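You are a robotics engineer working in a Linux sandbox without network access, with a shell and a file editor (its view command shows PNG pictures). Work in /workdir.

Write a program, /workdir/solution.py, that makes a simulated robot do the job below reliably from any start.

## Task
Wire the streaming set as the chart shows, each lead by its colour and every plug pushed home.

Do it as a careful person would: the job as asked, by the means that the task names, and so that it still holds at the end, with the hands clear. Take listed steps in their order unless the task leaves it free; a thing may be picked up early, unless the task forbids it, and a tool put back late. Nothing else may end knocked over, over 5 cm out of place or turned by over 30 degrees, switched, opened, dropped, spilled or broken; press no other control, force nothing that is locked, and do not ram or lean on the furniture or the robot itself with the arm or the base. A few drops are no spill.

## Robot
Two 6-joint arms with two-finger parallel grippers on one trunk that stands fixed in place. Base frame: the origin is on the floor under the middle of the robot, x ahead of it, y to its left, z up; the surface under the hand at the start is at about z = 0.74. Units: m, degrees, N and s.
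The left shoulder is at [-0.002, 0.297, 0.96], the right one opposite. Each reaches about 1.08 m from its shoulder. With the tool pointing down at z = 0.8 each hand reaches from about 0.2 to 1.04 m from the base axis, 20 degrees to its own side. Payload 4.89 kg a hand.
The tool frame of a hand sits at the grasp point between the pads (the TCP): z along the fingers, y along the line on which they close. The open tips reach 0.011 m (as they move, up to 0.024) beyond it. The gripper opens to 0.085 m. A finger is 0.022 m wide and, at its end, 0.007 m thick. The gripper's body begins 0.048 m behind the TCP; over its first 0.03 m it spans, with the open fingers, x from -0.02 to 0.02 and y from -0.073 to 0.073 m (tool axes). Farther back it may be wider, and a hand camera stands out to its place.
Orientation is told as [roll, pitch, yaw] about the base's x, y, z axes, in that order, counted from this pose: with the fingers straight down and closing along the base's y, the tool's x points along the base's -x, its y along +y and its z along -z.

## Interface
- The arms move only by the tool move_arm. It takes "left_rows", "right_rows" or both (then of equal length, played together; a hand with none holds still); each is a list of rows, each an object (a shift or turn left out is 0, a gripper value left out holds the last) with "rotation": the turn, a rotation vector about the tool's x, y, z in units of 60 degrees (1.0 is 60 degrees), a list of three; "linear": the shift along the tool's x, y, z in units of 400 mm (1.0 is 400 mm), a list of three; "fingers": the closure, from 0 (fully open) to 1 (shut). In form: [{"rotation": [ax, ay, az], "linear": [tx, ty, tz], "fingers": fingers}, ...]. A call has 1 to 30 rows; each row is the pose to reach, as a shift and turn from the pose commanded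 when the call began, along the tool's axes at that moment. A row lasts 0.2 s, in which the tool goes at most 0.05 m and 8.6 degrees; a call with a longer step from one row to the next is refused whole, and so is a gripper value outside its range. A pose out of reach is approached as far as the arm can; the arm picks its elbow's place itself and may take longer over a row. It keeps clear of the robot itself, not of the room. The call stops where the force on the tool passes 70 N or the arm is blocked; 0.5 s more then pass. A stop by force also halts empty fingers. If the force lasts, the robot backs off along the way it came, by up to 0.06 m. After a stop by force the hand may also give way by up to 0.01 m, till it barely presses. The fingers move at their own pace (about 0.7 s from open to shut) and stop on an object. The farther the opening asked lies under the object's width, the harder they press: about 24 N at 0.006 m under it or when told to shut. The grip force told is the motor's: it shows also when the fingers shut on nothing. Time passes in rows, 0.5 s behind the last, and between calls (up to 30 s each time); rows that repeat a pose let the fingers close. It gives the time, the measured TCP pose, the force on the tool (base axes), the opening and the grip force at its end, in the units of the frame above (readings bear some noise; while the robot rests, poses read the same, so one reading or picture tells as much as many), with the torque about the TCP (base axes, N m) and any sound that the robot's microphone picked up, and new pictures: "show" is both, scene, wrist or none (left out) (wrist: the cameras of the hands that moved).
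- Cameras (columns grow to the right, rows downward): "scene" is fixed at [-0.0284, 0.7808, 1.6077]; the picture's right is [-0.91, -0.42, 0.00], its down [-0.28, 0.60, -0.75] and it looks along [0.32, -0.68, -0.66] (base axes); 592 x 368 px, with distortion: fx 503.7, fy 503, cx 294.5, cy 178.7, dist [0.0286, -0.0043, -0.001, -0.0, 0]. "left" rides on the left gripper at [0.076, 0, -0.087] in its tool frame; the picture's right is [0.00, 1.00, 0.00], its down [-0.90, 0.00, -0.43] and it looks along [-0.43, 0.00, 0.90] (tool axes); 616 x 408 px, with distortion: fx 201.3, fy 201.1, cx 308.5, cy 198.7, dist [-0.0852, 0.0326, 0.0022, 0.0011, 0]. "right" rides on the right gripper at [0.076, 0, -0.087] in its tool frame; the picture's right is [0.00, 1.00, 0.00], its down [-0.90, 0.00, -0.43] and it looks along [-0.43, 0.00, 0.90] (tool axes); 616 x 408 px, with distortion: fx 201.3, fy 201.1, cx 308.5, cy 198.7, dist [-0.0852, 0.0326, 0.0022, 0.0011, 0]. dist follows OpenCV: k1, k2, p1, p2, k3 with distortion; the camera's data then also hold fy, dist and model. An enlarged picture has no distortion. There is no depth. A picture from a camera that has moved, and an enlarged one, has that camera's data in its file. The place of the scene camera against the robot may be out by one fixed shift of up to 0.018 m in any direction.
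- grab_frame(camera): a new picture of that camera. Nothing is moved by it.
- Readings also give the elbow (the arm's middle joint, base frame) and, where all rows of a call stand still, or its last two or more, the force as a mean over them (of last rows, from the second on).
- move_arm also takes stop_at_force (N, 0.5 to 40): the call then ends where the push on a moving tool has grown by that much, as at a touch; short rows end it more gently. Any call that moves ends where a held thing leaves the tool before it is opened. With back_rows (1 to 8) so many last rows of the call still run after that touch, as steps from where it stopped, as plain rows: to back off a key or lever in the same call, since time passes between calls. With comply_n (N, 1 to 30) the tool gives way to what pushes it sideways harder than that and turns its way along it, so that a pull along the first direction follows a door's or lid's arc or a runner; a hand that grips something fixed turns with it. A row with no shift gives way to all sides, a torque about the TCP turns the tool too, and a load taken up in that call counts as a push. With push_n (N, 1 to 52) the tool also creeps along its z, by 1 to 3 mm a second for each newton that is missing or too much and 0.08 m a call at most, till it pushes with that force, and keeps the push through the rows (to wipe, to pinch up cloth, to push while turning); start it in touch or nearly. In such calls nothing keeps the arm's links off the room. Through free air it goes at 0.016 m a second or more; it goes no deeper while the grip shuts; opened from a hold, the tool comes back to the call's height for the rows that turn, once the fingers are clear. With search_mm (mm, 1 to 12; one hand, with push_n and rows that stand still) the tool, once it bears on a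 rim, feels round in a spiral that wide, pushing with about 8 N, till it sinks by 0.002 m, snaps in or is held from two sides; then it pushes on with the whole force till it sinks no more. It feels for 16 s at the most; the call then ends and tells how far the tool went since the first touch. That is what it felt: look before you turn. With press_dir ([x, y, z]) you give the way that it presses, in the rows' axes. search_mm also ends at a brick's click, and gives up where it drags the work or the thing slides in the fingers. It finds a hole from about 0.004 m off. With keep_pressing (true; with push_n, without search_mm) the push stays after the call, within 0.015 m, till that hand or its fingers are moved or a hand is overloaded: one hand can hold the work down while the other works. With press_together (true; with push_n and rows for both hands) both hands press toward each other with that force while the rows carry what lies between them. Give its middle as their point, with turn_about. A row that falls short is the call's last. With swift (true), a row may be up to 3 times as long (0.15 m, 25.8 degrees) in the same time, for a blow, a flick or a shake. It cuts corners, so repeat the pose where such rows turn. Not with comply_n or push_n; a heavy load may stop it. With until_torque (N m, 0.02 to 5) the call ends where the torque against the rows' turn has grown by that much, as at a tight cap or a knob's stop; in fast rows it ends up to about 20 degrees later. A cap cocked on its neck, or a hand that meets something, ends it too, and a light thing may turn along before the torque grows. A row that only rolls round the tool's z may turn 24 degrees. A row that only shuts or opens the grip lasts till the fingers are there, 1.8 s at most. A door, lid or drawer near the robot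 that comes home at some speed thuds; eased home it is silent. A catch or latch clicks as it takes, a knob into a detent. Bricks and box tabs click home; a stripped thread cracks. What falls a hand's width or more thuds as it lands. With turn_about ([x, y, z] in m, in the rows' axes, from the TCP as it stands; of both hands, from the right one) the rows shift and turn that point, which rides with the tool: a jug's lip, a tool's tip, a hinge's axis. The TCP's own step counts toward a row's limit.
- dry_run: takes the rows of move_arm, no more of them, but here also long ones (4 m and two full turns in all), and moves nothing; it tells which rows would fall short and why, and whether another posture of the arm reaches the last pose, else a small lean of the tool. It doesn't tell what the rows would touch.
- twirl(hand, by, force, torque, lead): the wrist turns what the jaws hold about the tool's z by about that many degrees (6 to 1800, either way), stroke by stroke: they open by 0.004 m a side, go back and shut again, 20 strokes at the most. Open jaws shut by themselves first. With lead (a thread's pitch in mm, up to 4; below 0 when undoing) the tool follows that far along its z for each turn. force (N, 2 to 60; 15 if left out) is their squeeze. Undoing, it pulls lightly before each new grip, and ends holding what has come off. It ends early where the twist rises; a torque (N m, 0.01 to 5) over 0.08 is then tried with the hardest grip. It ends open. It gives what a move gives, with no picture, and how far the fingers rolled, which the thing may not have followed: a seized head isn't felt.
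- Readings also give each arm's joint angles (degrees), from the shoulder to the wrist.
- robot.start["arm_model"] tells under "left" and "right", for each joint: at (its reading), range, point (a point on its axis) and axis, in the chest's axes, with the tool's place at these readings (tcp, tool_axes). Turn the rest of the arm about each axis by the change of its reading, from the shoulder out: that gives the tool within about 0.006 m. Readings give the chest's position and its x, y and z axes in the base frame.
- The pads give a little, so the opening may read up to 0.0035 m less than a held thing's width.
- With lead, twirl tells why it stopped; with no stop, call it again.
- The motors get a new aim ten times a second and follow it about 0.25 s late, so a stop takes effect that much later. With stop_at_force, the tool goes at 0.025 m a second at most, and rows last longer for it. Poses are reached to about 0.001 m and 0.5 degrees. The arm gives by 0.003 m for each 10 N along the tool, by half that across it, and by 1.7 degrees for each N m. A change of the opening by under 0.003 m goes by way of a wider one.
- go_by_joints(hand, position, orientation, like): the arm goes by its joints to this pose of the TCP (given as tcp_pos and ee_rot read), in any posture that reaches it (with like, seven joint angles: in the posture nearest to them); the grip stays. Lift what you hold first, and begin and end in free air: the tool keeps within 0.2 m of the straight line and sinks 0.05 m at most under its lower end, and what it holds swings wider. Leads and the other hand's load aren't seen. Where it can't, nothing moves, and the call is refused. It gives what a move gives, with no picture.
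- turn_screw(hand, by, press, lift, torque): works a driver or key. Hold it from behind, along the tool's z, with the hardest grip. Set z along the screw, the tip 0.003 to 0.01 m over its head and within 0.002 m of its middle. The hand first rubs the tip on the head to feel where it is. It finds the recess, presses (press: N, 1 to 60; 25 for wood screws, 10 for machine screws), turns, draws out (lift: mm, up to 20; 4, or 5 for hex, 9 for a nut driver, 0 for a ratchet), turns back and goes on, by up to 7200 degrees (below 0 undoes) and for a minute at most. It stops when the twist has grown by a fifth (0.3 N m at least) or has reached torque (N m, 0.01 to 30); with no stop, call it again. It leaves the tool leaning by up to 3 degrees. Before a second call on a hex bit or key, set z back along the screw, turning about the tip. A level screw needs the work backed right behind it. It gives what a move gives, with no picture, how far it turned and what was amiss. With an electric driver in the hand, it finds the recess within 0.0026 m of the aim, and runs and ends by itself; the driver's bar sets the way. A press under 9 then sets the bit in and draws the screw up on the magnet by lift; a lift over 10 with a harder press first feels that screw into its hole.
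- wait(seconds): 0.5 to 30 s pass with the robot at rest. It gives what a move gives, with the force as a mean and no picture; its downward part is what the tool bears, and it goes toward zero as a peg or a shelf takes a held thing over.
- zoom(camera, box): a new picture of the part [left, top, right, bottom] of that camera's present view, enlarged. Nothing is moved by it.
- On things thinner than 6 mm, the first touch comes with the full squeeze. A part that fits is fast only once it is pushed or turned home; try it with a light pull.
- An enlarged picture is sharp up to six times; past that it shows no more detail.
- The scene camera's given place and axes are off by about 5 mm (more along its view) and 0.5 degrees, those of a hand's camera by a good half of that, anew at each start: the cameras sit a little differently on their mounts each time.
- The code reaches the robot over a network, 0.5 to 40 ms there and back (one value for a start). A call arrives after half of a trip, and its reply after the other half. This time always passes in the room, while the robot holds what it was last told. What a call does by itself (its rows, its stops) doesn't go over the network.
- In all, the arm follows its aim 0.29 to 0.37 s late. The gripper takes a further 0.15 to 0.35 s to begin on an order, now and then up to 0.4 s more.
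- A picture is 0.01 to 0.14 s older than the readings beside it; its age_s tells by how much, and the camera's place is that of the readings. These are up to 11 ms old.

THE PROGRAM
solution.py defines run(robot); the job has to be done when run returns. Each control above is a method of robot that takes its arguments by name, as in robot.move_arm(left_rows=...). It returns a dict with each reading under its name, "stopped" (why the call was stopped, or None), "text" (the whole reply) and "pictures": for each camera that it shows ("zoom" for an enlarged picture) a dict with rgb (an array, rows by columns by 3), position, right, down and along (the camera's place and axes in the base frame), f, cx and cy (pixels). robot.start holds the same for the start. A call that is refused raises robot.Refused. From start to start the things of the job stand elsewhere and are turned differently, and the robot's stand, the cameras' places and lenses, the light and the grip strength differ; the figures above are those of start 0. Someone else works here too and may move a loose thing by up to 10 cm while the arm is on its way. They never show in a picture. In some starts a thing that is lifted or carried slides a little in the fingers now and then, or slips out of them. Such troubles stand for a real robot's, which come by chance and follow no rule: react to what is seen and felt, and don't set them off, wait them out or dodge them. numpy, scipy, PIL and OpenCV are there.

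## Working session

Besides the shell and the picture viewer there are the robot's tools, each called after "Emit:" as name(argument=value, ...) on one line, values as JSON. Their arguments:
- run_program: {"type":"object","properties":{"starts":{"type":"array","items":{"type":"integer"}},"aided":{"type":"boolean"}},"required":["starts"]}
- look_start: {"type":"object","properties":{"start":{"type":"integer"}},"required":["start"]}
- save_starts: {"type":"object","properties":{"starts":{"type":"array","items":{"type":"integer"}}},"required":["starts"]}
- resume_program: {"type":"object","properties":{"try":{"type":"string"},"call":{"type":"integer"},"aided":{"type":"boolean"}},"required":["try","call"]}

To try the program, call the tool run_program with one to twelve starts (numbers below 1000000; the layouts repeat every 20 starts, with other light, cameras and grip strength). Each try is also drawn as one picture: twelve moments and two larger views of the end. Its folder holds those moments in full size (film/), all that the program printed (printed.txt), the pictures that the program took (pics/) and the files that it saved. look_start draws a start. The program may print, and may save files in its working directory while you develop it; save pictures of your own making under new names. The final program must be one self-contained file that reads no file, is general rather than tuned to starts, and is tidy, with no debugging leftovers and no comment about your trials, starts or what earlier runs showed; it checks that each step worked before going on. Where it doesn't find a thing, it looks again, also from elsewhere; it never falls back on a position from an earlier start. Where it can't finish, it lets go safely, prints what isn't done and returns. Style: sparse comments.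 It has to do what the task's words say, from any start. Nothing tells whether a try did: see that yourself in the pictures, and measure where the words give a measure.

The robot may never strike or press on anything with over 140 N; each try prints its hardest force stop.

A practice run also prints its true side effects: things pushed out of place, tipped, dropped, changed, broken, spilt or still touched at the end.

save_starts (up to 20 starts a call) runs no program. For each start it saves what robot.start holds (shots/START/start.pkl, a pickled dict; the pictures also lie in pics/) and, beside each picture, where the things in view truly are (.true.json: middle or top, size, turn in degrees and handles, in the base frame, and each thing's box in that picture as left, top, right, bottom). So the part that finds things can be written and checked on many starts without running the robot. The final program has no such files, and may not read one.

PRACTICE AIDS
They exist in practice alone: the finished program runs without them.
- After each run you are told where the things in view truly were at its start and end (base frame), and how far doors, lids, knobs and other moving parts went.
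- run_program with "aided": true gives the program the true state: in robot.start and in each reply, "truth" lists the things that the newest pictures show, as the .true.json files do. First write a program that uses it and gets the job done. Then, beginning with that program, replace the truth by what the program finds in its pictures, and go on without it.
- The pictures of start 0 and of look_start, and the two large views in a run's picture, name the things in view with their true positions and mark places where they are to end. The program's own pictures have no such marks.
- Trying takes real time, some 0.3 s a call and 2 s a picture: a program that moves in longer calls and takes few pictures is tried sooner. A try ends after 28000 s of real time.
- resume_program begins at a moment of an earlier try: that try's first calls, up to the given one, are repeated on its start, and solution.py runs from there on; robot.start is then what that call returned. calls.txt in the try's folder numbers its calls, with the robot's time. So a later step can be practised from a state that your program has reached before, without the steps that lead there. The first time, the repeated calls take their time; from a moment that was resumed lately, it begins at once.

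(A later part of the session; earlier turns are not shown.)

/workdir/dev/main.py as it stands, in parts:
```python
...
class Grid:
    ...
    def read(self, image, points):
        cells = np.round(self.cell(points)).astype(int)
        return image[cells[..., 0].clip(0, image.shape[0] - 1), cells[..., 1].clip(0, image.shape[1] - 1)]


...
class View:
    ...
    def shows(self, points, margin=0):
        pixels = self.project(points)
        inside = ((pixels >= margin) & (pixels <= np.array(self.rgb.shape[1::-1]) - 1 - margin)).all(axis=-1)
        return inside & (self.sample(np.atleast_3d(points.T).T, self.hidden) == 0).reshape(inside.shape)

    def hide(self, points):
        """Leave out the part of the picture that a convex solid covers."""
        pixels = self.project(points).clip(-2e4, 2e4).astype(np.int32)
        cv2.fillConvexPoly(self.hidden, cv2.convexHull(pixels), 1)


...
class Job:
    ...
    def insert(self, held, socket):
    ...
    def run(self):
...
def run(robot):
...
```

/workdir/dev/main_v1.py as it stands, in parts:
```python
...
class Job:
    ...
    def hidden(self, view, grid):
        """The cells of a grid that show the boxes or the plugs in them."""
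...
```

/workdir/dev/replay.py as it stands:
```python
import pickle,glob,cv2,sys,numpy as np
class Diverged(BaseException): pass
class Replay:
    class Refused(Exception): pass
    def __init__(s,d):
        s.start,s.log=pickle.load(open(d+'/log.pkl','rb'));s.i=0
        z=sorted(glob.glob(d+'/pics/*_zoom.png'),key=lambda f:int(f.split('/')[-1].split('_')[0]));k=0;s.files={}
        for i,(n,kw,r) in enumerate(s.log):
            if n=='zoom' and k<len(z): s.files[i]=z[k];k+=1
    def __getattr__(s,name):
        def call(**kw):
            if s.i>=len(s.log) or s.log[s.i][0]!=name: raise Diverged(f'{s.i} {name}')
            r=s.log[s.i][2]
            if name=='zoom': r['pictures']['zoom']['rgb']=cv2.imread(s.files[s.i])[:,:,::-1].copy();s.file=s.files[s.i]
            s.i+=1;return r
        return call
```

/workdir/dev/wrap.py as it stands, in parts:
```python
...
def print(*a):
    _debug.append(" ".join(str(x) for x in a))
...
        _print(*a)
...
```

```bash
            raise Failed("the plug does not come out")
        debug("unplugged", round(self.hand.force(), 1))
        self.filled.discard(socket)
        self.carried = self.chart[socket]
        return np.array([GRIP_BACK + 0.002, 0, -GRIP_ABOVE])

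    def set_down(self):
        """Lay the carried plug on the freest spot nearby."""
        hand, colour, self.carried = self.hand, self.carried, None
        if colour is None or not hand.holds_plug():
            return
        pose = hand.pose()
        here = self.row.local(pose[:3])
        if here[2] < FINGERTIP + 0.012:
            return
        spots = np.array(list(product(np.arange(-0.2, -0.07, 0.01), here[1] + np.arange(-0.08, 0.081, 0.01))))
        spot = min(spots, key=lambda s: self.table.crowding(colour, s) + 8 * np.linalg.norm(s - here[:2]))
        for z in (max(here[2], CARRY_Z + GRIP_ABOVE), FINGERTIP + 0.002):
            hand.go(np.r_[self.row.world([*spot, z]), pose[3], 0, 0], step=0.01, stop_at_force=SNAG_FORCE)
            spot = self.row.local(hand.pose()[:3])[:2]

    def let_go(self):
        """Open and rise; if a cable hangs on a finger, work it off."""
        hand = self.hand
        start = hand.pose()
        hand.grip(GRASP_GAP)
        for turn in (0, 40, -40, 90, -90):
            above = self.rise() + [0, 0, 0, turn, 0, 0]
            if hand.go(self.rise(), above, step=0.02, stop_at_force=SNAG_FORCE):
                return
            debug("hand caught", round(hand.force(), 1))
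            hand.go(start + [0, 0, 0.025, 0, 0, 0], start + [0, 0, 0.025, turn, 0, 0], step=0.02, stop_at_force=SNAG_FORCE)

    def seat(self, socket):
        """See that a plug is home in the socket; push it again if it is not."""
        for attempt in range(4):
            short = self.inspect(socket)
            if short is not None and short < 0.0012:
                self.home.add(socket)
                return
            self.home.discard(socket)
            if short is None:
                self.filled.discard(socket)
                raise Failed("it is not in its socket")
            if attempt < 3:
                try:
                    self.regrip(socket, short)
                    self.push(short)
                finally:
                    self.let_go()
        raise Failed("it does not go home")

    def attempt(self, colour, action, *arguments):
        """Do a part of the job. Gives the weight of its failure, 0 if it worked."""
        try:
            action(*arguments)
            return 0
        except self.troubles as reason:
            print(f"{colour} plug: {reason}")
            return getattr(reason, "weight", 1)

    def transfer(self, step):
        expected = self.pick(step) if step.source is None else self.unplug(step.source)
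        self.insert(self.carry(step, expected), step.socket)

    def wire(self, step):
        colour = step.plug.colour
        self.use(step.hand)
        debug("next:", colour, self.table.place(step.plug).round(3), step.socket, step.hand.side, np.round(step.routes[0][:3][-1], 2), round(step.cost, 2), step.source)
        weight = self.attempt(colour, self.transfer, step)
        self.set_down()
        self.let_go()
        for socket in self.filled & {step.socket, step.source}:
            weight += self.attempt(colour, self.seat, socket)
        if weight:
            self.setbacks.append((weight, step.hand, step.plug))
        self.misses[colour] = self.misses[colour] + weight if weight and step.source is None and self.table.wired[colour] else 0
        if step.socket in self.home:
            print(f"{colour} plug is home in socket {step.socket + 1}")

    def check_all(self):
        """Look over all sockets once more, and see to any plug that is not plainly home."""
        doubtful = []
        for half in (range(4), range(4, 8)):
            ys = self.socket_y[half]
            self.hand.go(self.rise(), self.row.pose([-0.06, ys.mean(), 0.16]), gap=FULL_GAP, settle=2)
            view = self.hand.look(self.row.world(corners((-0.09, ys.min() - 0.02, SOCKET_Z), (0, ys.max() + 0.02, SOCKET_Z))))
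            shorts = [measure_seated(view, self.row, self.socket_y[k], self.chart[k]) for k in half]
            debug("final", [short and round(short * 1000, 1) for short in shorts])
            doubtful += [k for k, short in zip(half, shorts) if short is None or short > 0.0012 or k not in self.home]
        for socket in doubtful:
            self.attempt(self.chart[socket], self.seat, socket)

    def run(self):
        for hand in self.hands:
            hand.park()
        for hand in self.hands:
            self.use(hand)
            if not (self.row and self.calibrate(self.row)):
                self.find_row()
        self.hands = [hand for hand in self.hands if hand.row]
        if not self.hands:
            raise Failed("the sockets were not found")
        for hand in self.hands[::-1]:
            if not self.chart:
                self.use(hand)
                self.find_chart()
        if not self.chart:
            raise Failed("the chart could not be read")
        for _ in range(26):
            if len(self.filled) == len(self.chart):
                self.check_all()
                if len(self.filled) == len(self.chart):
                    return
            step = self.choose()
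            if step is None:
                raise Failed("no loose plug was found within reach")
            self.wire(step)


def run(robot):
    job = Job(robot)
    try:
        job.run()
    except job.troubles as reason:
        print("stopped:", reason)
        job.set_down()
        job.let_go()
    job.hand.park()
    missing = [str(k + 1) for k in range(len(SOCKET_Y)) if k not in job.home]
    print(f"not done: no plug is home in socket {', '.join(missing)} from the left" if missing else "all plugs are home")
E
cat dev/head.py dev/tail.py > dev/main.py && rm dev/head.py dev/tail.py
cat > dev/wrap.py <<'E'


_run = run
_debug = []
_print = print
def debug(*a):
    _debug.append("  " + " ".join(str(x) for x in a))
def print(*a):
    _debug.append(" ".join(str(x) for x in a))
    if not _debug[-1].startswith("chart") and "is home in socket" not in _debug[-1] or "not done" in _debug[-1]:
        _print(*a)
def run(robot):
    import pickle, traceback
    np.set_printoptions(suppress=True, linewidth=200, legacy="1.25")
    log = []
    class Rec:
        Refused = robot.Refused
        start = robot.start
        def __getattr__(self, name):
            def call(**kw):
                r = getattr(robot, name)(**kw)
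                s = dict(r); s['pictures'] = {k: {a: b for a, b in v.items() if a != 'rgb'} for k, v in r.get('pictures', {}).items()}
                log.append((name, kw, s))
                if name == 'zoom':
                    _debug.append("   [zoom %d call %d t=%s]" % (sum(n == 'zoom' for n, _, _ in log), len(log), r.get('time_s')))
                elif name == 'dry_run':
                    if 'fall short' in r['text']: _debug.append("   [dry %s]" % r['text'][:300])
                elif r.get('stopped') or 'heard' in r['text'] and 'snap' not in r['text'] or 'out of reach' in r['text']:
                    _debug.append("   [call %d t=%s stopped=%s %s]" % (len(log), r.get('time_s'), r.get('stopped'), [l for l in r['text'].splitlines() if 'heard' in l or 'reach' in l]))
                return r
            return call
    try:
        _run(Rec())
    except Exception:
        print(traceback.format_exc())
    pickle.dump((robot.start, log), open('log.pkl', 'wb'))
    open('debug.txt', 'w').write("\n".join(_debug) + "\n")
E
cat dev/main.py dev/wrap.py > solution.py; python3 -c "import solution; import numpy; print(numpy.__version__)"; wc -l dev/main.py; python3 -m pyflakes dev/main.py 2>&1 | grep -v debug
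```

```text
2.3.5
1164 dev/main.py
python3.13: No module named pyflakes
```

```bash
cd /workdir && python3 - <<'E'
s=open('dev/main.py').read()
a=s.index('        inside = ((pixels >= margin)');b=s.index('    def hide(')
s=s[:a]+'''        cells = np.clip(pixels, margin, np.array(self.hidden.shape[::-1]) - 1 - margin)
        return (cells == pixels).all(axis=-1) & (self.hidden[cells[..., 1].astype(int), cells[..., 0].astype(int)] == 0)

'''+s[b:]
open('dev/main.py','w').write(s)
E
cat dev/main.py dev/wrap.py > solution.py
cat > /tmp/t1.py <<'E'
import sys,time;sys.path.insert(0,'dev');sys.path.insert(0,'.')
import numpy as np
import main as M
np.set_printoptions(suppress=True,legacy='1.25')
M.debug=lambda *a: print('  ',*a)
from replay import *
R=Replay('runs/011_start12')
t=time.process_time()
try: M.run(R)
except Diverged as e: print('div',e,time.process_time()-t)
E
python3 /tmp/t1.py | cut -c1-150
```

```text
   row match 7.533921
   calibrated right 18 0.051 [ 0.0016  0.0033 -0.002  -0.0032 -0.0018  0.0024] [ 0.5692 -0.065   0.7399] 0.0 [ 0.2282  0.1481  0.0692  0.0231 -0.0229 
   calibrated left 19 0.064 [-0.0012  0.0011  0.0013 -0.0058  0.0014 -0.0011] [ 0.5697 -0.0642  0.7391] -0.01 [ 0.2279  0.1479  0.069   0.0231 -0.023 
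   chart votes {}
div 28 move_arm 1.82815017
```

Emit:
run_program(starts=[12,18], aided=true)

```text
start 12: the program ran to its end; ended at 440 s after 216 calls; force stops 0; side effects: none; picture: runs/012_start12/film.png
truly, at the start (base frame, m): red lead middle [0.537, -0.039, 0.743]; red plug middle [0.535, 0.17, 0.748], turned 119.0 degrees; red plug middle [0.539, -0.248, 0.748], turned 107.0 degrees; green lead middle [0.349, -0.067, 0.743]; green plug middle [0.34, 0.142, 0.748], turned 103.0 degrees; green plug middle [0.359, -0.276, 0.748], turned 109.0 degrees; blue lead middle [0.468, -0.113, 0.743]; blue plug middle [0.464, 0.096, 0.748], turned 97.0 degrees; blue plug middle [0.473, -0.322, 0.748], turned 123.0 degrees; yellow lead middle [0.421, -0.092, 0.743]; yellow plug middle [0.415, 0.117, 0.748], turned 97.0 degrees; yellow plug middle [0.426, -0.301, 0.748], turned 119.0 degrees; keycap box middle [0.595, -0.435, 0.748], turned -90.0 degrees; yellow keycap middle [0.57, 0.265, 0.746], turned -90.0 degrees; blue keycap middle [0.52, 0.265, 0.746], turned -90.0 degrees; silver knob middle [0.625, 0.29, 0.748], turned -90.0 degrees
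truly, at the end (base frame, m): red lead middle [0.46, 0.062, 0.757]; red plug middle [0.564, 0.163, 0.78], turned -91.0 degrees; red plug middle [0.564, -0.042, 0.78], turned 90.0 degrees; green lead middle [0.448, 0.036, 0.761]; green plug middle [0.564, 0.083, 0.78], turned 47.0 degrees; green plug middle [0.563, 0.004, 0.78], turned -82.0 degrees; blue lead middle [0.449, -0.182, 0.76]; blue plug middle [0.563, -0.134, 0.78], turned -41.0 degrees; blue plug middle [0.563, -0.213, 0.78], turned -71.0 degrees; yellow lead middle [0.46, -0.196, 0.758]; yellow plug middle [0.564, -0.088, 0.78], turned -175.0 degrees; yellow plug middle [0.564, -0.293, 0.78], turned 22.0 degrees
truly, parts that move: blue mailer left inner wall turns from 90 (shut) to 0 (open) degrees: -0 at the start, -0 to -0 on the way, -0 at the end; blue mailer left wall top turns from 90 (shut) to 0 (open) degrees: -0 at the start, -0 to -0 on the way, -0 at the end; blue mailer left back ear turns from 90 (shut) to 0 (open) degrees: 0 at the start, 0 to 0 on the way, 0 at the end; blue mailer left outer wall turns from 90 (shut) to 0 (open) degrees: -0 at the start, -0 to -0 on the way, -0 at the end; blue mailer left front ear turns from 90 (shut) to 0 (open) degrees: -0 at the start, -0 to -0 on the way, -0 at the end
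all plugs are home

start 18: the program ran to its end; ended at 482 s after 225 calls; force stops 0; side effects: none; picture: runs/012_start18/film.png
truly, at the start (base frame, m): red lead middle [0.437, 0.036, 0.743]; red plug middle [0.435, 0.245, 0.748], turned 119.0 degrees; red plug middle [0.439, -0.173, 0.748], turned 107.0 degrees; green lead middle [0.349, -0.019, 0.743]; green plug middle [0.362, 0.189, 0.748], turned 97.0 degrees; green plug middle [0.336, -0.228, 0.748], turned 103.0 degrees; blue lead middle [0.499, 0.033, 0.743]; blue plug middle [0.509, 0.242, 0.748], turned 93.0 degrees; blue plug middle [0.489, -0.175, 0.748], turned 119.0 degrees; yellow lead middle [0.377, 0.096, 0.743]; yellow plug middle [0.37, 0.305, 0.748], turned 97.0 degrees; yellow plug middle [0.385, -0.112, 0.748], turned 120.0 degrees; silver knob middle [0.625, 0.44, 0.748], turned -90.0 degrees; yellow keycap middle [0.57, 0.415, 0.746], turned -90.0 degrees; red keycap middle [0.57, 0.465, 0.746], turned -90.0 degrees; blue keycap middle [0.52, 0.415, 0.746], turned -90.0 degrees
truly, at the end (base frame, m): red lead middle [0.459, 0.21, 0.758]; red plug middle [0.564, 0.108, 0.78], turned -90.0 degrees; red plug middle [0.563, 0.313, 0.78], turned -122.0 degrees; green lead middle [0.448, 0.188, 0.761]; green plug middle [0.563, 0.233, 0.78], turned -10.0 degrees; green plug middle [0.564, 0.154, 0.78], turned -154.0 degrees; blue lead middle [0.448, -0.027, 0.76]; blue plug middle [0.563, 0.016, 0.78], turned -9.0 degrees; blue plug middle [0.563, -0.063, 0.78], turned 110.0 degrees; yellow lead middle [0.458, -0.049, 0.764]; yellow plug middle [0.564, 0.062, 0.78], turned 90.0 degrees; yellow plug middle [0.563, -0.143, 0.78], turned 45.0 degrees
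truly, parts that move: blue mailer left inner wall turns from 90 (shut) to 0 (open) degrees: -0 at the start, -0 to -0 on the way, -0 at the end; blue mailer left wall top turns from 90 (shut) to 0 (open) degrees: -0 at the start, -0 to -0 on the way, -0 at the end; blue mailer left back ear turns from 90 (shut) to 0 (open) degrees: 0 at the start, 0 to 0 on the way, 0 at the end; blue mailer left outer wall turns from 90 (shut) to 0 (open) degrees: -0 at the start, -0 to -0 on the way, -0 at the end; blue mailer left front ear turns from 90 (shut) to 0 (open) degrees: -0 at the start, -0 to -0 on the way, -0 at the end
all plugs are home
```

```bash
cd /workdir && cat > brief.sh <<'E'
#!/bin/bash
grep -v "  seen\|  option\|chart\|row match\|calibrated" runs/$1/debug.txt | sed -e 's/ call [0-9]* t=None//' -e 's/stopped=stopped in//' -e 's/the force on the tool changed by as much as was asked.*/touch/' -e 's/(the readings.*//' -e 's/  */ /g' | awk '/^ *\[zoom/{gsub(/[^0-9]/,"");printf "{%s}",$0;next} /next:/{printf "\n"} {printf "%s;",substr($0,1,130)} END{print ""}'
E
./brief.sh 012_start12; ./brief.sh 012_start18
```

```text
{1}{2}{3}{4}{5}{6}{7}{8}{9}{10}{11}{12}{13}{14}{15}
 next: blue [-0.097 -0.251] 6 left [-0.08 -0.15 0.07 0. ] 0.37 None;{16} sighted [-0.097 -0.249] -90 1.3; grasp [0.0, 0.0, 0.0, 0.028, 0.002] ; gripped 0.0159 [ 4.9 -0. -17.3] 0.9;{17} fit [-0.7 1. 0.8] [-0.2 -0. ] cost 1.1 strays 0; entered True 11.1 4.7; pushed True 13.6;{18} stands out 6 0.5;blue plug is home in socket 7;{19}{20}
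 next: blue [-0.104 0.151] 5 left [-0.12 -0.11 0.2 0. ] 0.0 None;{21} sighted [-0.104 0.15 ] 72 1.29; grasp [0.0, 0.0, 0.0, 0.028, 0.002] ; gripped 0.0158 [ 2.3 -0. -17.1] 2.2;{22} fit [-1.6 1. 0.6] [ 0.3 -2.1] cost 2.5 strays 0; entered True 10.9 5.4; pushed True 13.2;{23} stands out 5 0.7;blue plug is home in socket 6;{24}{25}
 next: yellow [-0.144 -0.229] 7 left [-0.08 -0.23 0.07 0. ] 0.0 None;{26} sighted [-0.143 -0.227] -89 1.22; grasp [0.0, 0.0, 0.0, 0.028, 0.002] ; gripped 0.0159 [ 3.8 0. -17.8] 1.2;{27} fit [-1.3 1.1 1.9] [-1.2 -0.7] cost 2.8 strays 0; entered True 9.8 3.9; pushed True 18.6;{28} stands out 7 0.0;yellow plug is home in socket 8;{29}{30}
 next: yellow [-0.165 0.084] 4 left [-0.12 -0.06 0.2 0. ] 0.0 None;{31} sighted [-0.165 0.084] 85 1.31; grasp [0.0, 0.0, 0.0, 0.028, 0.002] ; gripped 0.0161 [ 3.7 0. -17.7] 0.5;{32} fit [-2.3 1.2 2. ] [-1.3 -2.3] cost 2.2 strays 0; entered True 10.2 7.3; pushed True 14.9;{33} stands out 4 0.4;yellow plug is home in socket 5;{34}{35}
 next: red [-0.035 0.225] 0 left [-0.16 0.06 0.46 55. ] 1.63 None;{36} sighted [-0.035 0.225] 93 1.24; grasp [0.63, -21.0, 0.0, 0.028, 0.0085] ; gripped 0.0183 [ 1.6 -0. -26. ] 3.2;{37} fit [-1.5 2.4 1.7] [-0.4 18.6] cost 4.2 strays 0; entered True 10.2 5.1; pushed True 15.3;{38} stands out 0 0.3;red plug is home in socket 1;{39}{40}
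 next: red [-0.209 0.018] 3 left [-0.12 0.06 0.2 0. ] 0.0 None;{41} sighted [-0.206 0.017] -56 1.25; grasp [0.0, 0.0, 0.0, 0.028, 0.0047] ; gripped 0.0163 [ 2.7 -0. -21.5] 0.8;{42}{43} fit [-2. 1.3 4.6] [-7.7 -0.7] cost 3.7 strays 0; entered True 9.8 7.9; pushed True 20.7;{44} stands out 3 0.2;red plug is home in socket 4;{45}{46}
 next: green [-0.213 -0.203] 2 left [-0.12 0.07 0.16 0. ] 0.72 None;{47} sighted [-0.211 -0.201] -87 1.32; grasp [0.0, 0.0, 0.0, 0.028, 0.002] ; gripped 0.0161 [ 3.5 -0. -17.9] 0.7;{48} fit [-0.3 0.8 1. ] [ 0.3 -0.8] cost 0.7 strays 0; entered True 10.6 4.3; pushed True 11.2;{49} stands out 2 0.5;green plug is home in socket 3;{50}{51}
 next: green [-0.223 0.25 ] 1 left [-0.12 0.11 0.2 0. ] 0.0 None;{52} sighted [-0.223 0.25 ] 54 1.29; grasp [0.0, 0.0, 0.0, 0.028, 0.002] ; gripped 0.0159 [ 2. 0. -18.4] 0.4;{53} fit [-0.7 1. 0.3] [-0.1 -2.2] cost 1.3 strays 0; entered True 10.6 4.3; pushed True 16.8;{54} stands out 1 0.1;green plug is home in socket 2;{55} final [0.7, 0.3, 0.7, 0.5];{56} final [0.4, 0.9, 0.5, 0.1];all plugs are home;
{1}{2}{3}{4}{5}{6}{7}{8}{9}{10}{11}{12}{13}{14}{15}
 next: blue [-0.08 -0.253] 6 left [-0.08 -0.15 0.07 0. ] 0.0 None;{16} sighted [-0.081 -0.251] -91 1.3; grasp [0.0, 0.0, 0.0, 0.028, 0.002] ; gripped 0.0161 [ 3.1 -0. -18.9] 1.6;{17} fit [-0.4 -0.9 -1.3] [0.6 0.2] cost 1.3 strays 0; entered True 11.1 2.5; pushed False 15.2; pushed True 15.3;{18} stands out 6 0.4;blue plug is home in socket 7;{19}{20}
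 next: blue [-0.059 0.145] 5 left [-0.12 -0.11 0.2 0. ] 0.18 None;{21} sighted [-0.059 0.145] 62 1.31; grasp [0.18, -6.0, 0.0, 0.028, 0.0032] ; gripped 0.016 [ 2.8 0. -17.5] 0.2;{22} fit [ 0. -0.7 -0.4] [ 0.5 -1.6] cost 0.8 strays 0; entered True 11.3 3.6; pushed False 13.7; pushed True 13.6;{23} stands out 5 0.1;blue plug is home in socket 6;{24}{25}
 next: yellow [-0.186 -0.189] 7 left [ -0.11 -0.04 0.46 -70. ] 1.0 None;{26} sighted [-0.186 -0.187] -88 1.27; grasp [0.0, 0.0, 0.0, 0.028, 0.002] ; gripped 0.016 [ 2.3 -0. -19.8] 0.7;{27} fit [-1.1 -0.3 0.7] [-1. -0.9] cost 0.8 strays 0; entered True 11.3 5.8; pushed True 12.2;{28} stands out 7 0.5;yellow plug is home in socket 8;{29}{30}
 next: yellow [-0.162 0.001] 4 left [-0.12 -0.06 0.2 0. ] 0.0 None;{31} sighted [-0.161 0.002] 32 1.32; grasp [0.0, 0.0, 0.0, 0.028, 0.002] ; gripped 0.0156 [ 2.5 -0. -17.8] 0.9;{32} fit [-1.4 -0.8 4. ] [-10.2 0.2] cost 4.0 strays 0; entered True 11.1 5.8; pushed True 13.6;{33} stands out 4 -0.2;yellow plug is home in socket 5;{34}{35}
 next: red [-0.131 -0.25 ] 0 left [-0.16 0.06 0.46 55. ] 1.0 None;{36} sighted [-0.132 -0.248] -90 1.3; grasp [0.0, 0.0, 0.0, 0.028, 0.002] ; gripped 0.0162 [ 3. -0. -19.4] 0.7;{37} fit [-1.7 -0.6 0.5] [-0.6 -0.9] cost 0.8 strays 0; entered True 11.2 2.9; pushed True 12.7;{38} stands out 0 0.3;red plug is home in socket 1;{39}{40}
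 next: red [-0.205 0.014] 3 left [-0.12 0.06 0.2 0. ] 0.0 None;{41} sighted [-0.203 0.013] -33 1.25; grasp [0.0, 0.0, 0.0, 0.028, 0.0047] ; gripped 0.0159 [ 3.6 -0. -21.4] 0.3;{42}{43} fit [ 0.4 -0.6 1.4] [-2.8 -0.5] cost 1.2 strays 0; entered True 10.6 4.3; pushed True 12.4;{44} stands out 3 -0.1;red plug is home in socket 4;{45}{46}
 next: green [-0.212 0.074] 1 left [-0.08 0.15 0.07 0. ] 0.59 None;{47} sighted [-0.212 0.074] 78 1.3; grasp [0.0, 0.0, 0.0, 0.028, 0.002] ; gripped 0.0159 [ 2.9 0. -18. ] 1.1;{48} fit [ 1.1 -0.4 -0.7] [ 0.1 -0.5] cost 0.4 strays 0; entered True 11.4 1.6; pushed False 13.6; pushed True 12.5;{49} stands out 1 -0.1;green plug is home in socket 2;{50}{51}
 next: green [-0.23 -0.15] 2 left [-0.12 0.11 0.2 0. ] 0.0 None;{52} sighted [-0.23 -0.149] -105 1.32; grasp [0.0, 0.0, 0.0, 0.028, 0.002] ; gripped 0.016 [ 2.5 0. -18.1] 0.2;{53} fit [-1.1 -0.6 -0.3] [0.4 0.2] cost 1.0 strays 0; entered True 11.7 3.9; pushed False 12.1; pushed True 12.6;{54} stands out 2 -0.4;green plug is home in socket 3;{55} final [0.5, 0.5, -0.4, 0.0];{56} final [-0.2, 0.2, 0.7, 0.3];all plugs are home;
```

View /workdir/runs/012_start18/film.png

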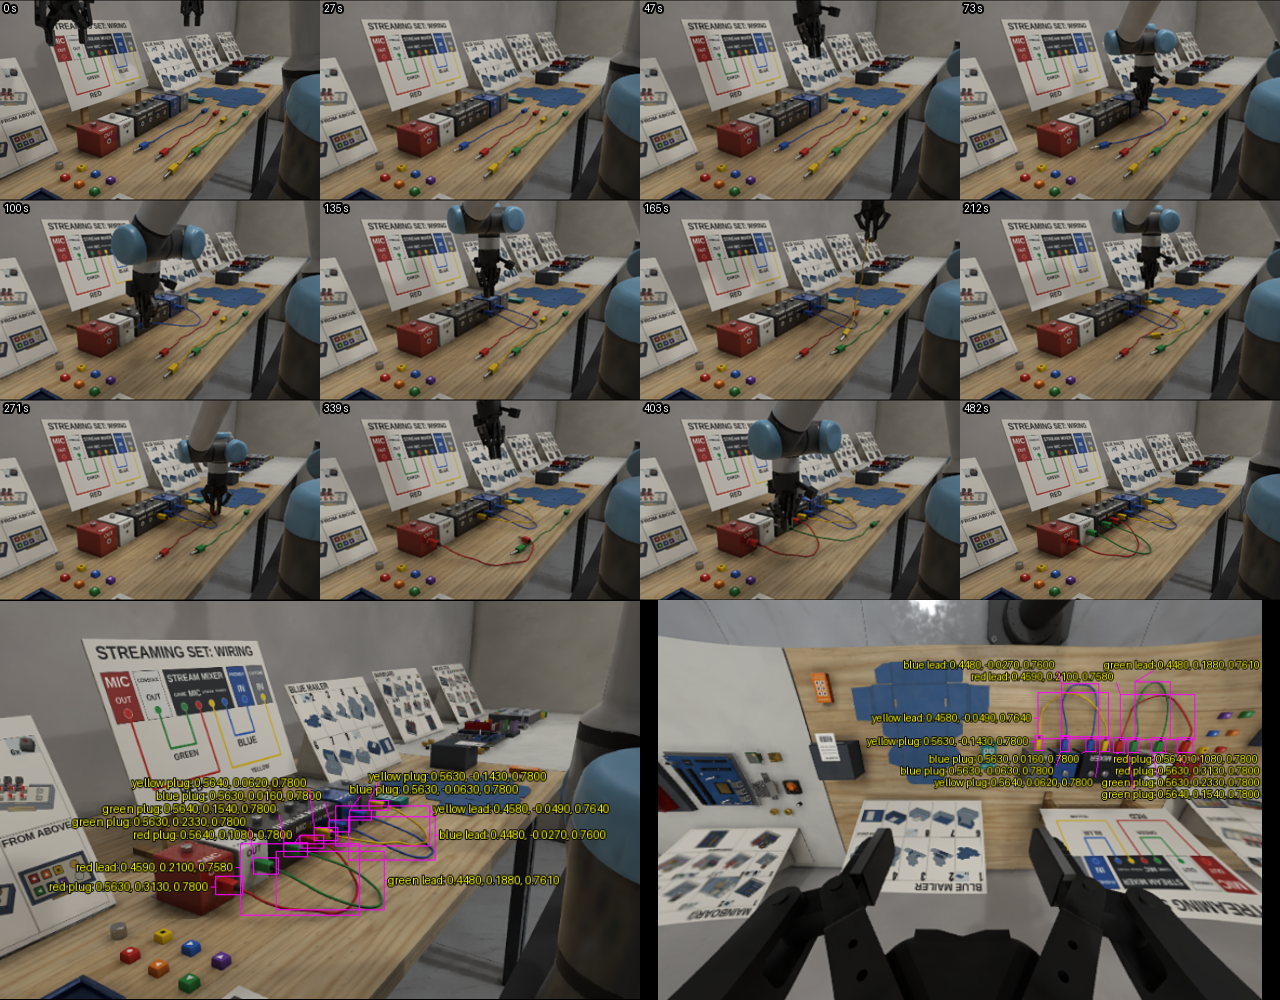

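Emit:
run_program(starts=[1,3,7,8,10,13], aided=true)

```text
start 1: the program ran to its end; ended at 549 s after 256 calls; force stops 0; side effects: none; picture: runs/013_start1/film.png
truly, at the start (base frame, m): red lead middle [0.392, -0.119, 0.743]; red plug middle [0.419, 0.082, 0.748], turned 88.0 degrees; red plug middle [0.367, -0.32, 0.748], turned 83.0 degrees; green lead middle [0.297, 0.09, 0.743]; green plug middle [0.284, 0.299, 0.748], turned 107.0 degrees; green plug middle [0.311, -0.118, 0.748], turned 116.0 degrees; blue lead middle [0.391, -0.012, 0.744]; blue plug middle [0.384, 0.197, 0.748], turned 94.0 degrees; blue plug middle [0.41, -0.219, 0.748], turned 98.0 degrees; yellow lead middle [0.27, -0.108, 0.743]; yellow plug middle [0.308, 0.097, 0.748], turned 76.0 degrees; yellow plug middle [0.233, -0.314, 0.748], turned 109.0 degrees; keycap box middle [0.495, -0.385, 0.748], turned -90.0 degrees; silver knob middle [0.525, 0.34, 0.748], turned -90.0 degrees; leaflet middle [0.694, 0.5, 0.873], turned -90.0 degrees; yellow keycap middle [0.47, 0.315, 0.746], turned -90.0 degrees
truly, at the end (base frame, m): red lead middle [0.36, 0.11, 0.759]; red plug middle [0.464, 0.008, 0.78], turned -178.0 degrees; red plug middle [0.463, 0.213, 0.78], turned 68.0 degrees; green lead middle [0.353, 0.071, 0.759]; green plug middle [0.463, 0.133, 0.78], turned 92.0 degrees; green plug middle [0.463, 0.054, 0.78], turned 51.0 degrees; blue lead middle [0.348, -0.127, 0.76]; blue plug middle [0.464, -0.163, 0.78], turned -90.0 degrees; blue plug middle [0.463, -0.084, 0.78], turned 158.0 degrees; yellow lead middle [0.358, -0.144, 0.763]; yellow plug middle [0.464, -0.038, 0.78], turned 152.0 degrees; yellow plug middle [0.464, -0.243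, 0.78], turned 26.0 degrees
truly, parts that move: blue mailer left inner wall turns from 90 (shut) to 0 (open) degrees: -0 at the start, -0 to -0 on the way, -0 at the end; blue mailer left wall top turns from 90 (shut) to 0 (open) degrees: -0 at the start, -0 to -0 on the way, -0 at the end; blue mailer left back ear turns from 90 (shut) to 0 (open) degrees: 0 at the start, 0 to 0 on the way, 0 at the end; blue mailer left outer wall turns from 90 (shut) to 0 (open) degrees: -0 at the start, -0 to -0 on the way, -0 at the end; blue mailer left front ear turns from 90 (shut) to 0 (open) degrees: -0 at the start, -0 to -0 on the way, -0 at the end
red plug: another lead is between the fingers
all plugs are home

start 3: the program ran to its end; ended at 636 s after 275 calls; force stops 0; side effects: none; picture: runs/013_start3/film.png
truly, at the start (base frame, m): red lead middle [0.319, -0.157, 0.743]; red plug middle [0.345, 0.05, 0.748], turned 112.0 degrees; red plug middle [0.292, -0.365, 0.748], turned 101.0 degrees; green lead middle [0.223, -0.056, 0.743]; green plug middle [0.22, -0.265, 0.748], turned 106.0 degrees; blue lead middle [0.403, -0.159, 0.743]; blue plug middle [0.43, 0.048, 0.748], turned 90.0 degrees; blue plug middle [0.375, -0.366, 0.748], turned 116.0 degrees; yellow lead middle [0.352, -0.035, 0.743]; yellow plug middle [0.345, 0.174, 0.748], turned 92.0 degrees; yellow plug middle [0.358, -0.244, 0.748], turned 123.0 degrees; silver knob middle [0.525, 0.29, 0.748], turned -90.0 degrees; keycap box middle [0.495, -0.435, 0.748], turned -90.0 degrees; leaflet middle [0.694, 0.45, 0.873], turned -90.0 degrees; leaflet middle [0.754, -0.66, 0.873], turned -90.0 degrees; yellow keycap middle [0.47, 0.265, 0.746], turned -90.0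 degrees
truly, at the end (base frame, m): red lead middle [0.362, 0.053, 0.757]; red plug middle [0.463, 0.163, 0.78], turned 91.0 degrees; red plug middle [0.464, -0.042, 0.78], turned 41.0 degrees; green lead middle [0.351, 0.032, 0.76]; green plug middle [0.464, 0.004, 0.78], turned -56.0 degrees; green plug middle [0.464, 0.083, 0.78], turned -90.0 degrees; blue lead middle [0.348, -0.169, 0.76]; blue plug middle [0.464, -0.134, 0.78], turned 90.0 degrees; blue plug middle [0.463, -0.213, 0.78], turned 90.0 degrees; yellow lead middle [0.359, -0.195, 0.764]; yellow plug middle [0.464, -0.088, 0.78], turned -174.0 degrees; yellow plug middle [0.464, -0.293, 0.78], turned 44.0 degrees
truly, parts that move: blue mailer left inner wall turns from 90 (shut) to 0 (open) degrees: -0 at the start, -0 to -0 on the way, -0 at the end; blue mailer left wall top turns from 90 (shut) to 0 (open) degrees: -0 at the start, -0 to -0 on the way, -0 at the end; blue mailer left back ear turns from 90 (shut) to 0 (open) degrees: 0 at the start, 0 to 0 on the way, 0 at the end; blue mailer left outer wall turns from 90 (shut) to 0 (open) degrees: -0 at the start, -0 to -0 on the way, -0 at the end; blue mailer left lid wing turns from 90 (shut) to 0 (open) degrees: 0 at the start, 0 to 0 on the way, 0 at the end
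green plug: no way to the plug
green plug: no way to the plug
green plug: no way to the plug
all plugs are home

start 7: the program ran to its end; ended at 427 s after 219 calls; force stops 0; side effects: none; picture: runs/013_start7/film.png
truly, at the start (base frame, m): red lead middle [0.435, -0.153, 0.743]; red plug middle [0.438, 0.056, 0.748], turned 117.0 degrees; red plug middle [0.432, -0.362, 0.748], turned 106.0 degrees; green lead middle [0.237, -0.135, 0.743]; green plug middle [0.249, -0.343, 0.748], turned 110.0 degrees; blue lead middle [0.37, -0.092, 0.743]; blue plug middle [0.349, 0.116, 0.748], turned 102.0 degrees; blue plug middle [0.391, -0.3, 0.748], turned 128.0 degrees; yellow lead middle [0.332, -0.191, 0.743]; yellow plug middle [0.315, 0.018, 0.748], turned 100.0 degrees; yellow plug middle [0.35, -0.399, 0.748], turned 122.0 degrees; keycap box middle [0.495, -0.485, 0.748], turned -90.0 degrees; blue mailer left lid wing middle [0.498, -0.6, 0.741], turned to 0.0 degrees (shut 90.0, open 0.0); leaflet middle [0.754, -0.71, 0.873], turned -90.0 degrees; yellow keycap middle [0.47, 0.215, 0.746], turned -90.0 degrees; blue mailer left back ear middle [0.419, -0.591, 0.741], turned to 0.0 degrees (shut 90.0, open 0.0)
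truly, at the end (base frame, m): red lead middle [0.36, 0.002, 0.76]; red plug middle [0.464, -0.092, 0.78], turned -92.0 degrees; red plug middle [0.463, 0.113, 0.78], turned -90.0 degrees; green lead middle [0.348, -0.012, 0.761]; green plug middle [0.464, 0.033, 0.78], turned 44.0 degrees; green plug middle [0.464, -0.046, 0.78], turned 158.0 degrees; blue lead middle [0.349, -0.231, 0.76]; blue plug middle [0.463, -0.184, 0.78], turned -44.0 degrees; blue plug middle [0.464, -0.263, 0.78], turned 85.0 degrees; yellow lead middle [0.36, -0.246, 0.759]; yellow plug middle [0.464, -0.138, 0.78], turned 160.0 degrees; yellow plug middle [0.464, -0.343, 0.78], turned 64.0 degrees
truly, parts that move: blue mailer left lid wing turns from 90 (shut) to 0 (open) degrees: 0 at the start, 0 to 0 on the way, 0 at the end; blue mailer left back ear turns from 90 (shut) to 0 (open) degrees: 0 at the start, 0 to 0 on the way, 0 at the end; blue mailer left inner wall turns from 90 (shut) to 0 (open) degrees: -0 at the start, -0 to -0 on the way, -0 at the end; blue mailer left wall top turns from 90 (shut) to 0 (open) degrees: -0 at the start, -0 to -0 on the way, -0 at the end; blue mailer left outer wall turns from 90 (shut) to 0 (open) degrees: -0 at the start, -0 to -0 on the way, -0 at the end; blue mailer left front ear turns from 90 (shut) to 0 (open) degrees: -0 at the start, -0 to -0 on the way, -0 at the end
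all plugs are home

start 8: the program ran to its end; ended at 702 s after 308 calls; force stops 0; side effects: none; picture: runs/013_start8/film.png
truly, at the start (base frame, m): red lead middle [0.34, -0.144, 0.743]; red plug middle [0.345, 0.065, 0.748], turned 117.0 degrees; red plug middle [0.335, -0.353, 0.748], turned 105.0 degrees; green lead middle [0.254, -0.196, 0.744]; green plug middle [0.235, 0.01, 0.748], turned 101.0 degrees; green plug middle [0.246, -0.405, 0.748], turned 21.0 degrees; blue lead middle [0.398, -0.173, 0.743]; blue plug middle [0.39, 0.036, 0.748], turned 98.0 degrees; blue plug middle [0.408, -0.382, 0.748], turned 124.0 degrees; yellow lead middle [0.264, -0.063, 0.744]; yellow plug middle [0.263, 0.145, 0.748], turned 108.0 degrees; yellow plug middle [0.265, -0.273, 0.748], turned 89.0 degrees; keycap box middle [0.495, -0.485, 0.748], turned -90.0 degrees; blue mailer left lid wing middle [0.498, -0.6, 0.741], turned to 0.0 degrees (shut 90.0, open 0.0); blue mailer left back ear middle [0.419, -0.591, 0.741], turned to 0.0 degrees (shut 90.0, open 0.0); blue mailer left inner wall middle [0.341, -0.518, 0.741], turned to -0.0 degrees (shut 90.0, open 0.0)
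truly, at the end (base frame, m): red lead middle [0.361, 0.001, 0.76]; red plug middle [0.464, -0.092, 0.78], turned -140.0 degrees; red plug middle [0.463, 0.113, 0.78], turned -90.0 degrees; green lead middle [0.179, 0.084, 0.051]; green plug middle [0.233, 0.009, 0.056], turned -86.0 degrees; green plug middle [0.204, -0.045, 0.054], turned 59.0 degrees; blue lead middle [0.35, -0.207, 0.76]; blue plug middle [0.463, -0.184, 0.78], turned -127.0 degrees; blue plug middle [0.463, -0.263, 0.78], turned 55.0 degrees; yellow lead middle [0.36, -0.245, 0.76]; yellow plug middle [0.464, -0.343, 0.78], turned -116.0 degrees; yellow plug middle [0.464, -0.138, 0.78], turned -90.0 degrees
truly, parts that move: blue mailer left lid wing turns from 90 (shut) to 0 (open) degrees: 0 at the start, 0 to 0 on the way, 0 at the end; blue mailer left back ear turns from 90 (shut) to 0 (open) degrees: 0 at the start, 0 to 0 on the way, 0 at the end; blue mailer left inner wall turns from 90 (shut) to 0 (open) degrees: -0 at the start, -0 to -0 on the way, -0 at the end; blue mailer left wall top turns from 90 (shut) to 0 (open) degrees: -0 at the start, -0 to -0 on the way, -0 at the end; blue mailer left outer wall turns from 90 (shut) to 0 (open) degrees: -0 at the start, -0 to -0 on the way, -0 at the end
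green plug: this hand does not reach
green plug: this hand does not reach
green plug: this hand does not reach
green plug: the lead is caught
stopped: no loose plug was found within reach
not done: no plug is home in socket 2, 3 from the left

start 10: the program ran to its end; ended at 445 s after 221 calls; force stops 0; side effects: none; picture: runs/013_start10/film.png
truly, at the start (base frame, m): red lead middle [0.437, -0.076, 0.743]; red plug middle [0.437, 0.133, 0.748], turned 118.0 degrees; red plug middle [0.437, -0.285, 0.748], turned 107.0 degrees; green lead middle [0.352, 0.03, 0.743]; green plug middle [0.356, 0.239, 0.748], turned 55.0 degrees; green plug middle [0.328, -0.177, 0.748], turned 107.0 degrees; blue lead middle [0.519, -0.047, 0.743]; blue plug middle [0.534, 0.161, 0.748], turned 92.0 degrees; blue plug middle [0.504, -0.256, 0.748], turned 118.0 degrees; yellow lead middle [0.364, -0.115, 0.743]; yellow plug middle [0.337, 0.092, 0.748], turned 104.0 degrees; yellow plug middle [0.373, -0.324, 0.748], turned -120.0 degrees; blue keycap middle [0.52, 0.265, 0.746], turned -90.0 degrees; yellow keycap middle [0.57, 0.265, 0.746], turned -90.0 degrees; purple keycap middle [0.47, 0.265, 0.746], turned -90.0 degrees; orange keycap middle [0.52, 0.315, 0.746], turned -90.0 degrees
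truly, at the end (base frame, m): red lead middle [0.461, 0.056, 0.757]; red plug middle [0.564, 0.163, 0.78], turned 135.0 degrees; red plug middle [0.564, -0.042, 0.78], turned 31.0 degrees; green lead middle [0.448, 0.036, 0.761]; green plug middle [0.563, 0.083, 0.78], turned 27.0 degrees; green plug middle [0.563, 0.004, 0.78], turned -95.0 degrees; blue lead middle [0.449, -0.171, 0.76]; blue plug middle [0.564, -0.134, 0.78], turned -56.0 degrees; blue plug middle [0.563, -0.213, 0.78], turned -90.0 degrees; yellow lead middle [0.458, -0.196, 0.764]; yellow plug middle [0.564, -0.088, 0.78], turned 147.0 degrees; yellow plug middle [0.564, -0.293, 0.78], turned -9.0 degrees
truly, parts that move: blue mailer left inner wall turns from 90 (shut) to 0 (open) degrees: -0 at the start, -0 to -0 on the way, -0 at the end; blue mailer left wall top turns from 90 (shut) to 0 (open) degrees: -0 at the start, -0 to -0 on the way, -0 at the end; blue mailer left back ear turns from 90 (shut) to 0 (open) degrees: 0 at the start, 0 to 0 on the way, 0 at the end; blue mailer left outer wall turns from 90 (shut) to 0 (open) degrees: -0 at the start, -0 to -0 on the way, -0 at the end; blue mailer left front ear turns from 90 (shut) to 0 (open) degrees: -0 at the start, -0 to -0 on the way, -0 at the end
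all plugs are home

start 13: the program ran to its end; ended at 630 s after 301 calls; force stops 0; side effects: none; picture: runs/013_start13/film.png
truly, at the start (base frame, m): red lead middle [0.388, -0.154, 0.743]; red plug middle [0.345, 0.051, 0.748], turned 130.0 degrees; red plug middle [0.431, -0.358, 0.748], turned 119.0 degrees; green lead middle [0.229, -0.08, 0.743]; green plug middle [0.236, 0.129, 0.748], turned 98.0 degrees; green plug middle [0.222, -0.289, 0.748], turned 105.0 degrees; blue lead middle [0.415, -0.059, 0.743]; blue plug middle [0.399, 0.149, 0.748], turned 100.0 degrees; blue plug middle [0.432, -0.267, 0.748], turned 126.0 degrees; yellow lead middle [0.298, -0.019, 0.743]; yellow plug middle [0.291, 0.19, 0.748], turned 97.0 degrees; yellow plug middle [0.306, -0.227, 0.748], turned 119.0 degrees; silver knob middle [0.525, 0.29, 0.748], turned -90.0 degrees; keycap box middle [0.495, -0.435, 0.748], turned -90.0 degrees; yellow keycap middle [0.47, 0.265, 0.746], turned -90.0 degrees; leaflet middle [0.694, 0.45, 0.873], turned -90.0 degrees
truly, at the end (base frame, m): red lead middle [0.36, 0.057, 0.757]; red plug middle [0.464, 0.163, 0.78], turned 97.0 degrees; red plug middle [0.464, -0.042, 0.78], turned 7.0 degrees; green lead middle [0.349, 0.041, 0.759]; green plug middle [0.463, 0.083, 0.78], turned -165.0 degrees; green plug middle [0.464, 0.004, 0.78], turned 74.0 degrees; blue lead middle [0.423, -0.246, 0.784]; blue plug middle [0.463, -0.134, 0.78], turned 79.0 degrees; blue plug middle [0.463, -0.213, 0.78], turned -97.0 degrees; yellow lead middle [0.36, -0.196, 0.759]; yellow plug middle [0.464, -0.088, 0.78], turned -176.0 degrees; yellow plug middle [0.464, -0.293, 0.78], turned 19.0 degrees
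truly, parts that move: blue mailer left inner wall turns from 90 (shut) to 0 (open) degrees: -0 at the start, -0 to -0 on the way, -0 at the end; blue mailer left wall top turns from 90 (shut) to 0 (open) degrees: -0 at the start, -0 to -0 on the way, -0 at the end; blue mailer left back ear turns from 90 (shut) to 0 (open) degrees: 0 at the start, 0 to 0 on the way, 0 at the end; blue mailer left outer wall turns from 90 (shut) to 0 (open) degrees: -0 at the start, -0 to -0 on the way, -0 at the end
yellow plug: the fingers missed the plug
yellow plug: the fingers missed the plug
green plug: no way to the plug
green plug: no way to the plug
green plug: no way to the plug
all plugs are home
```

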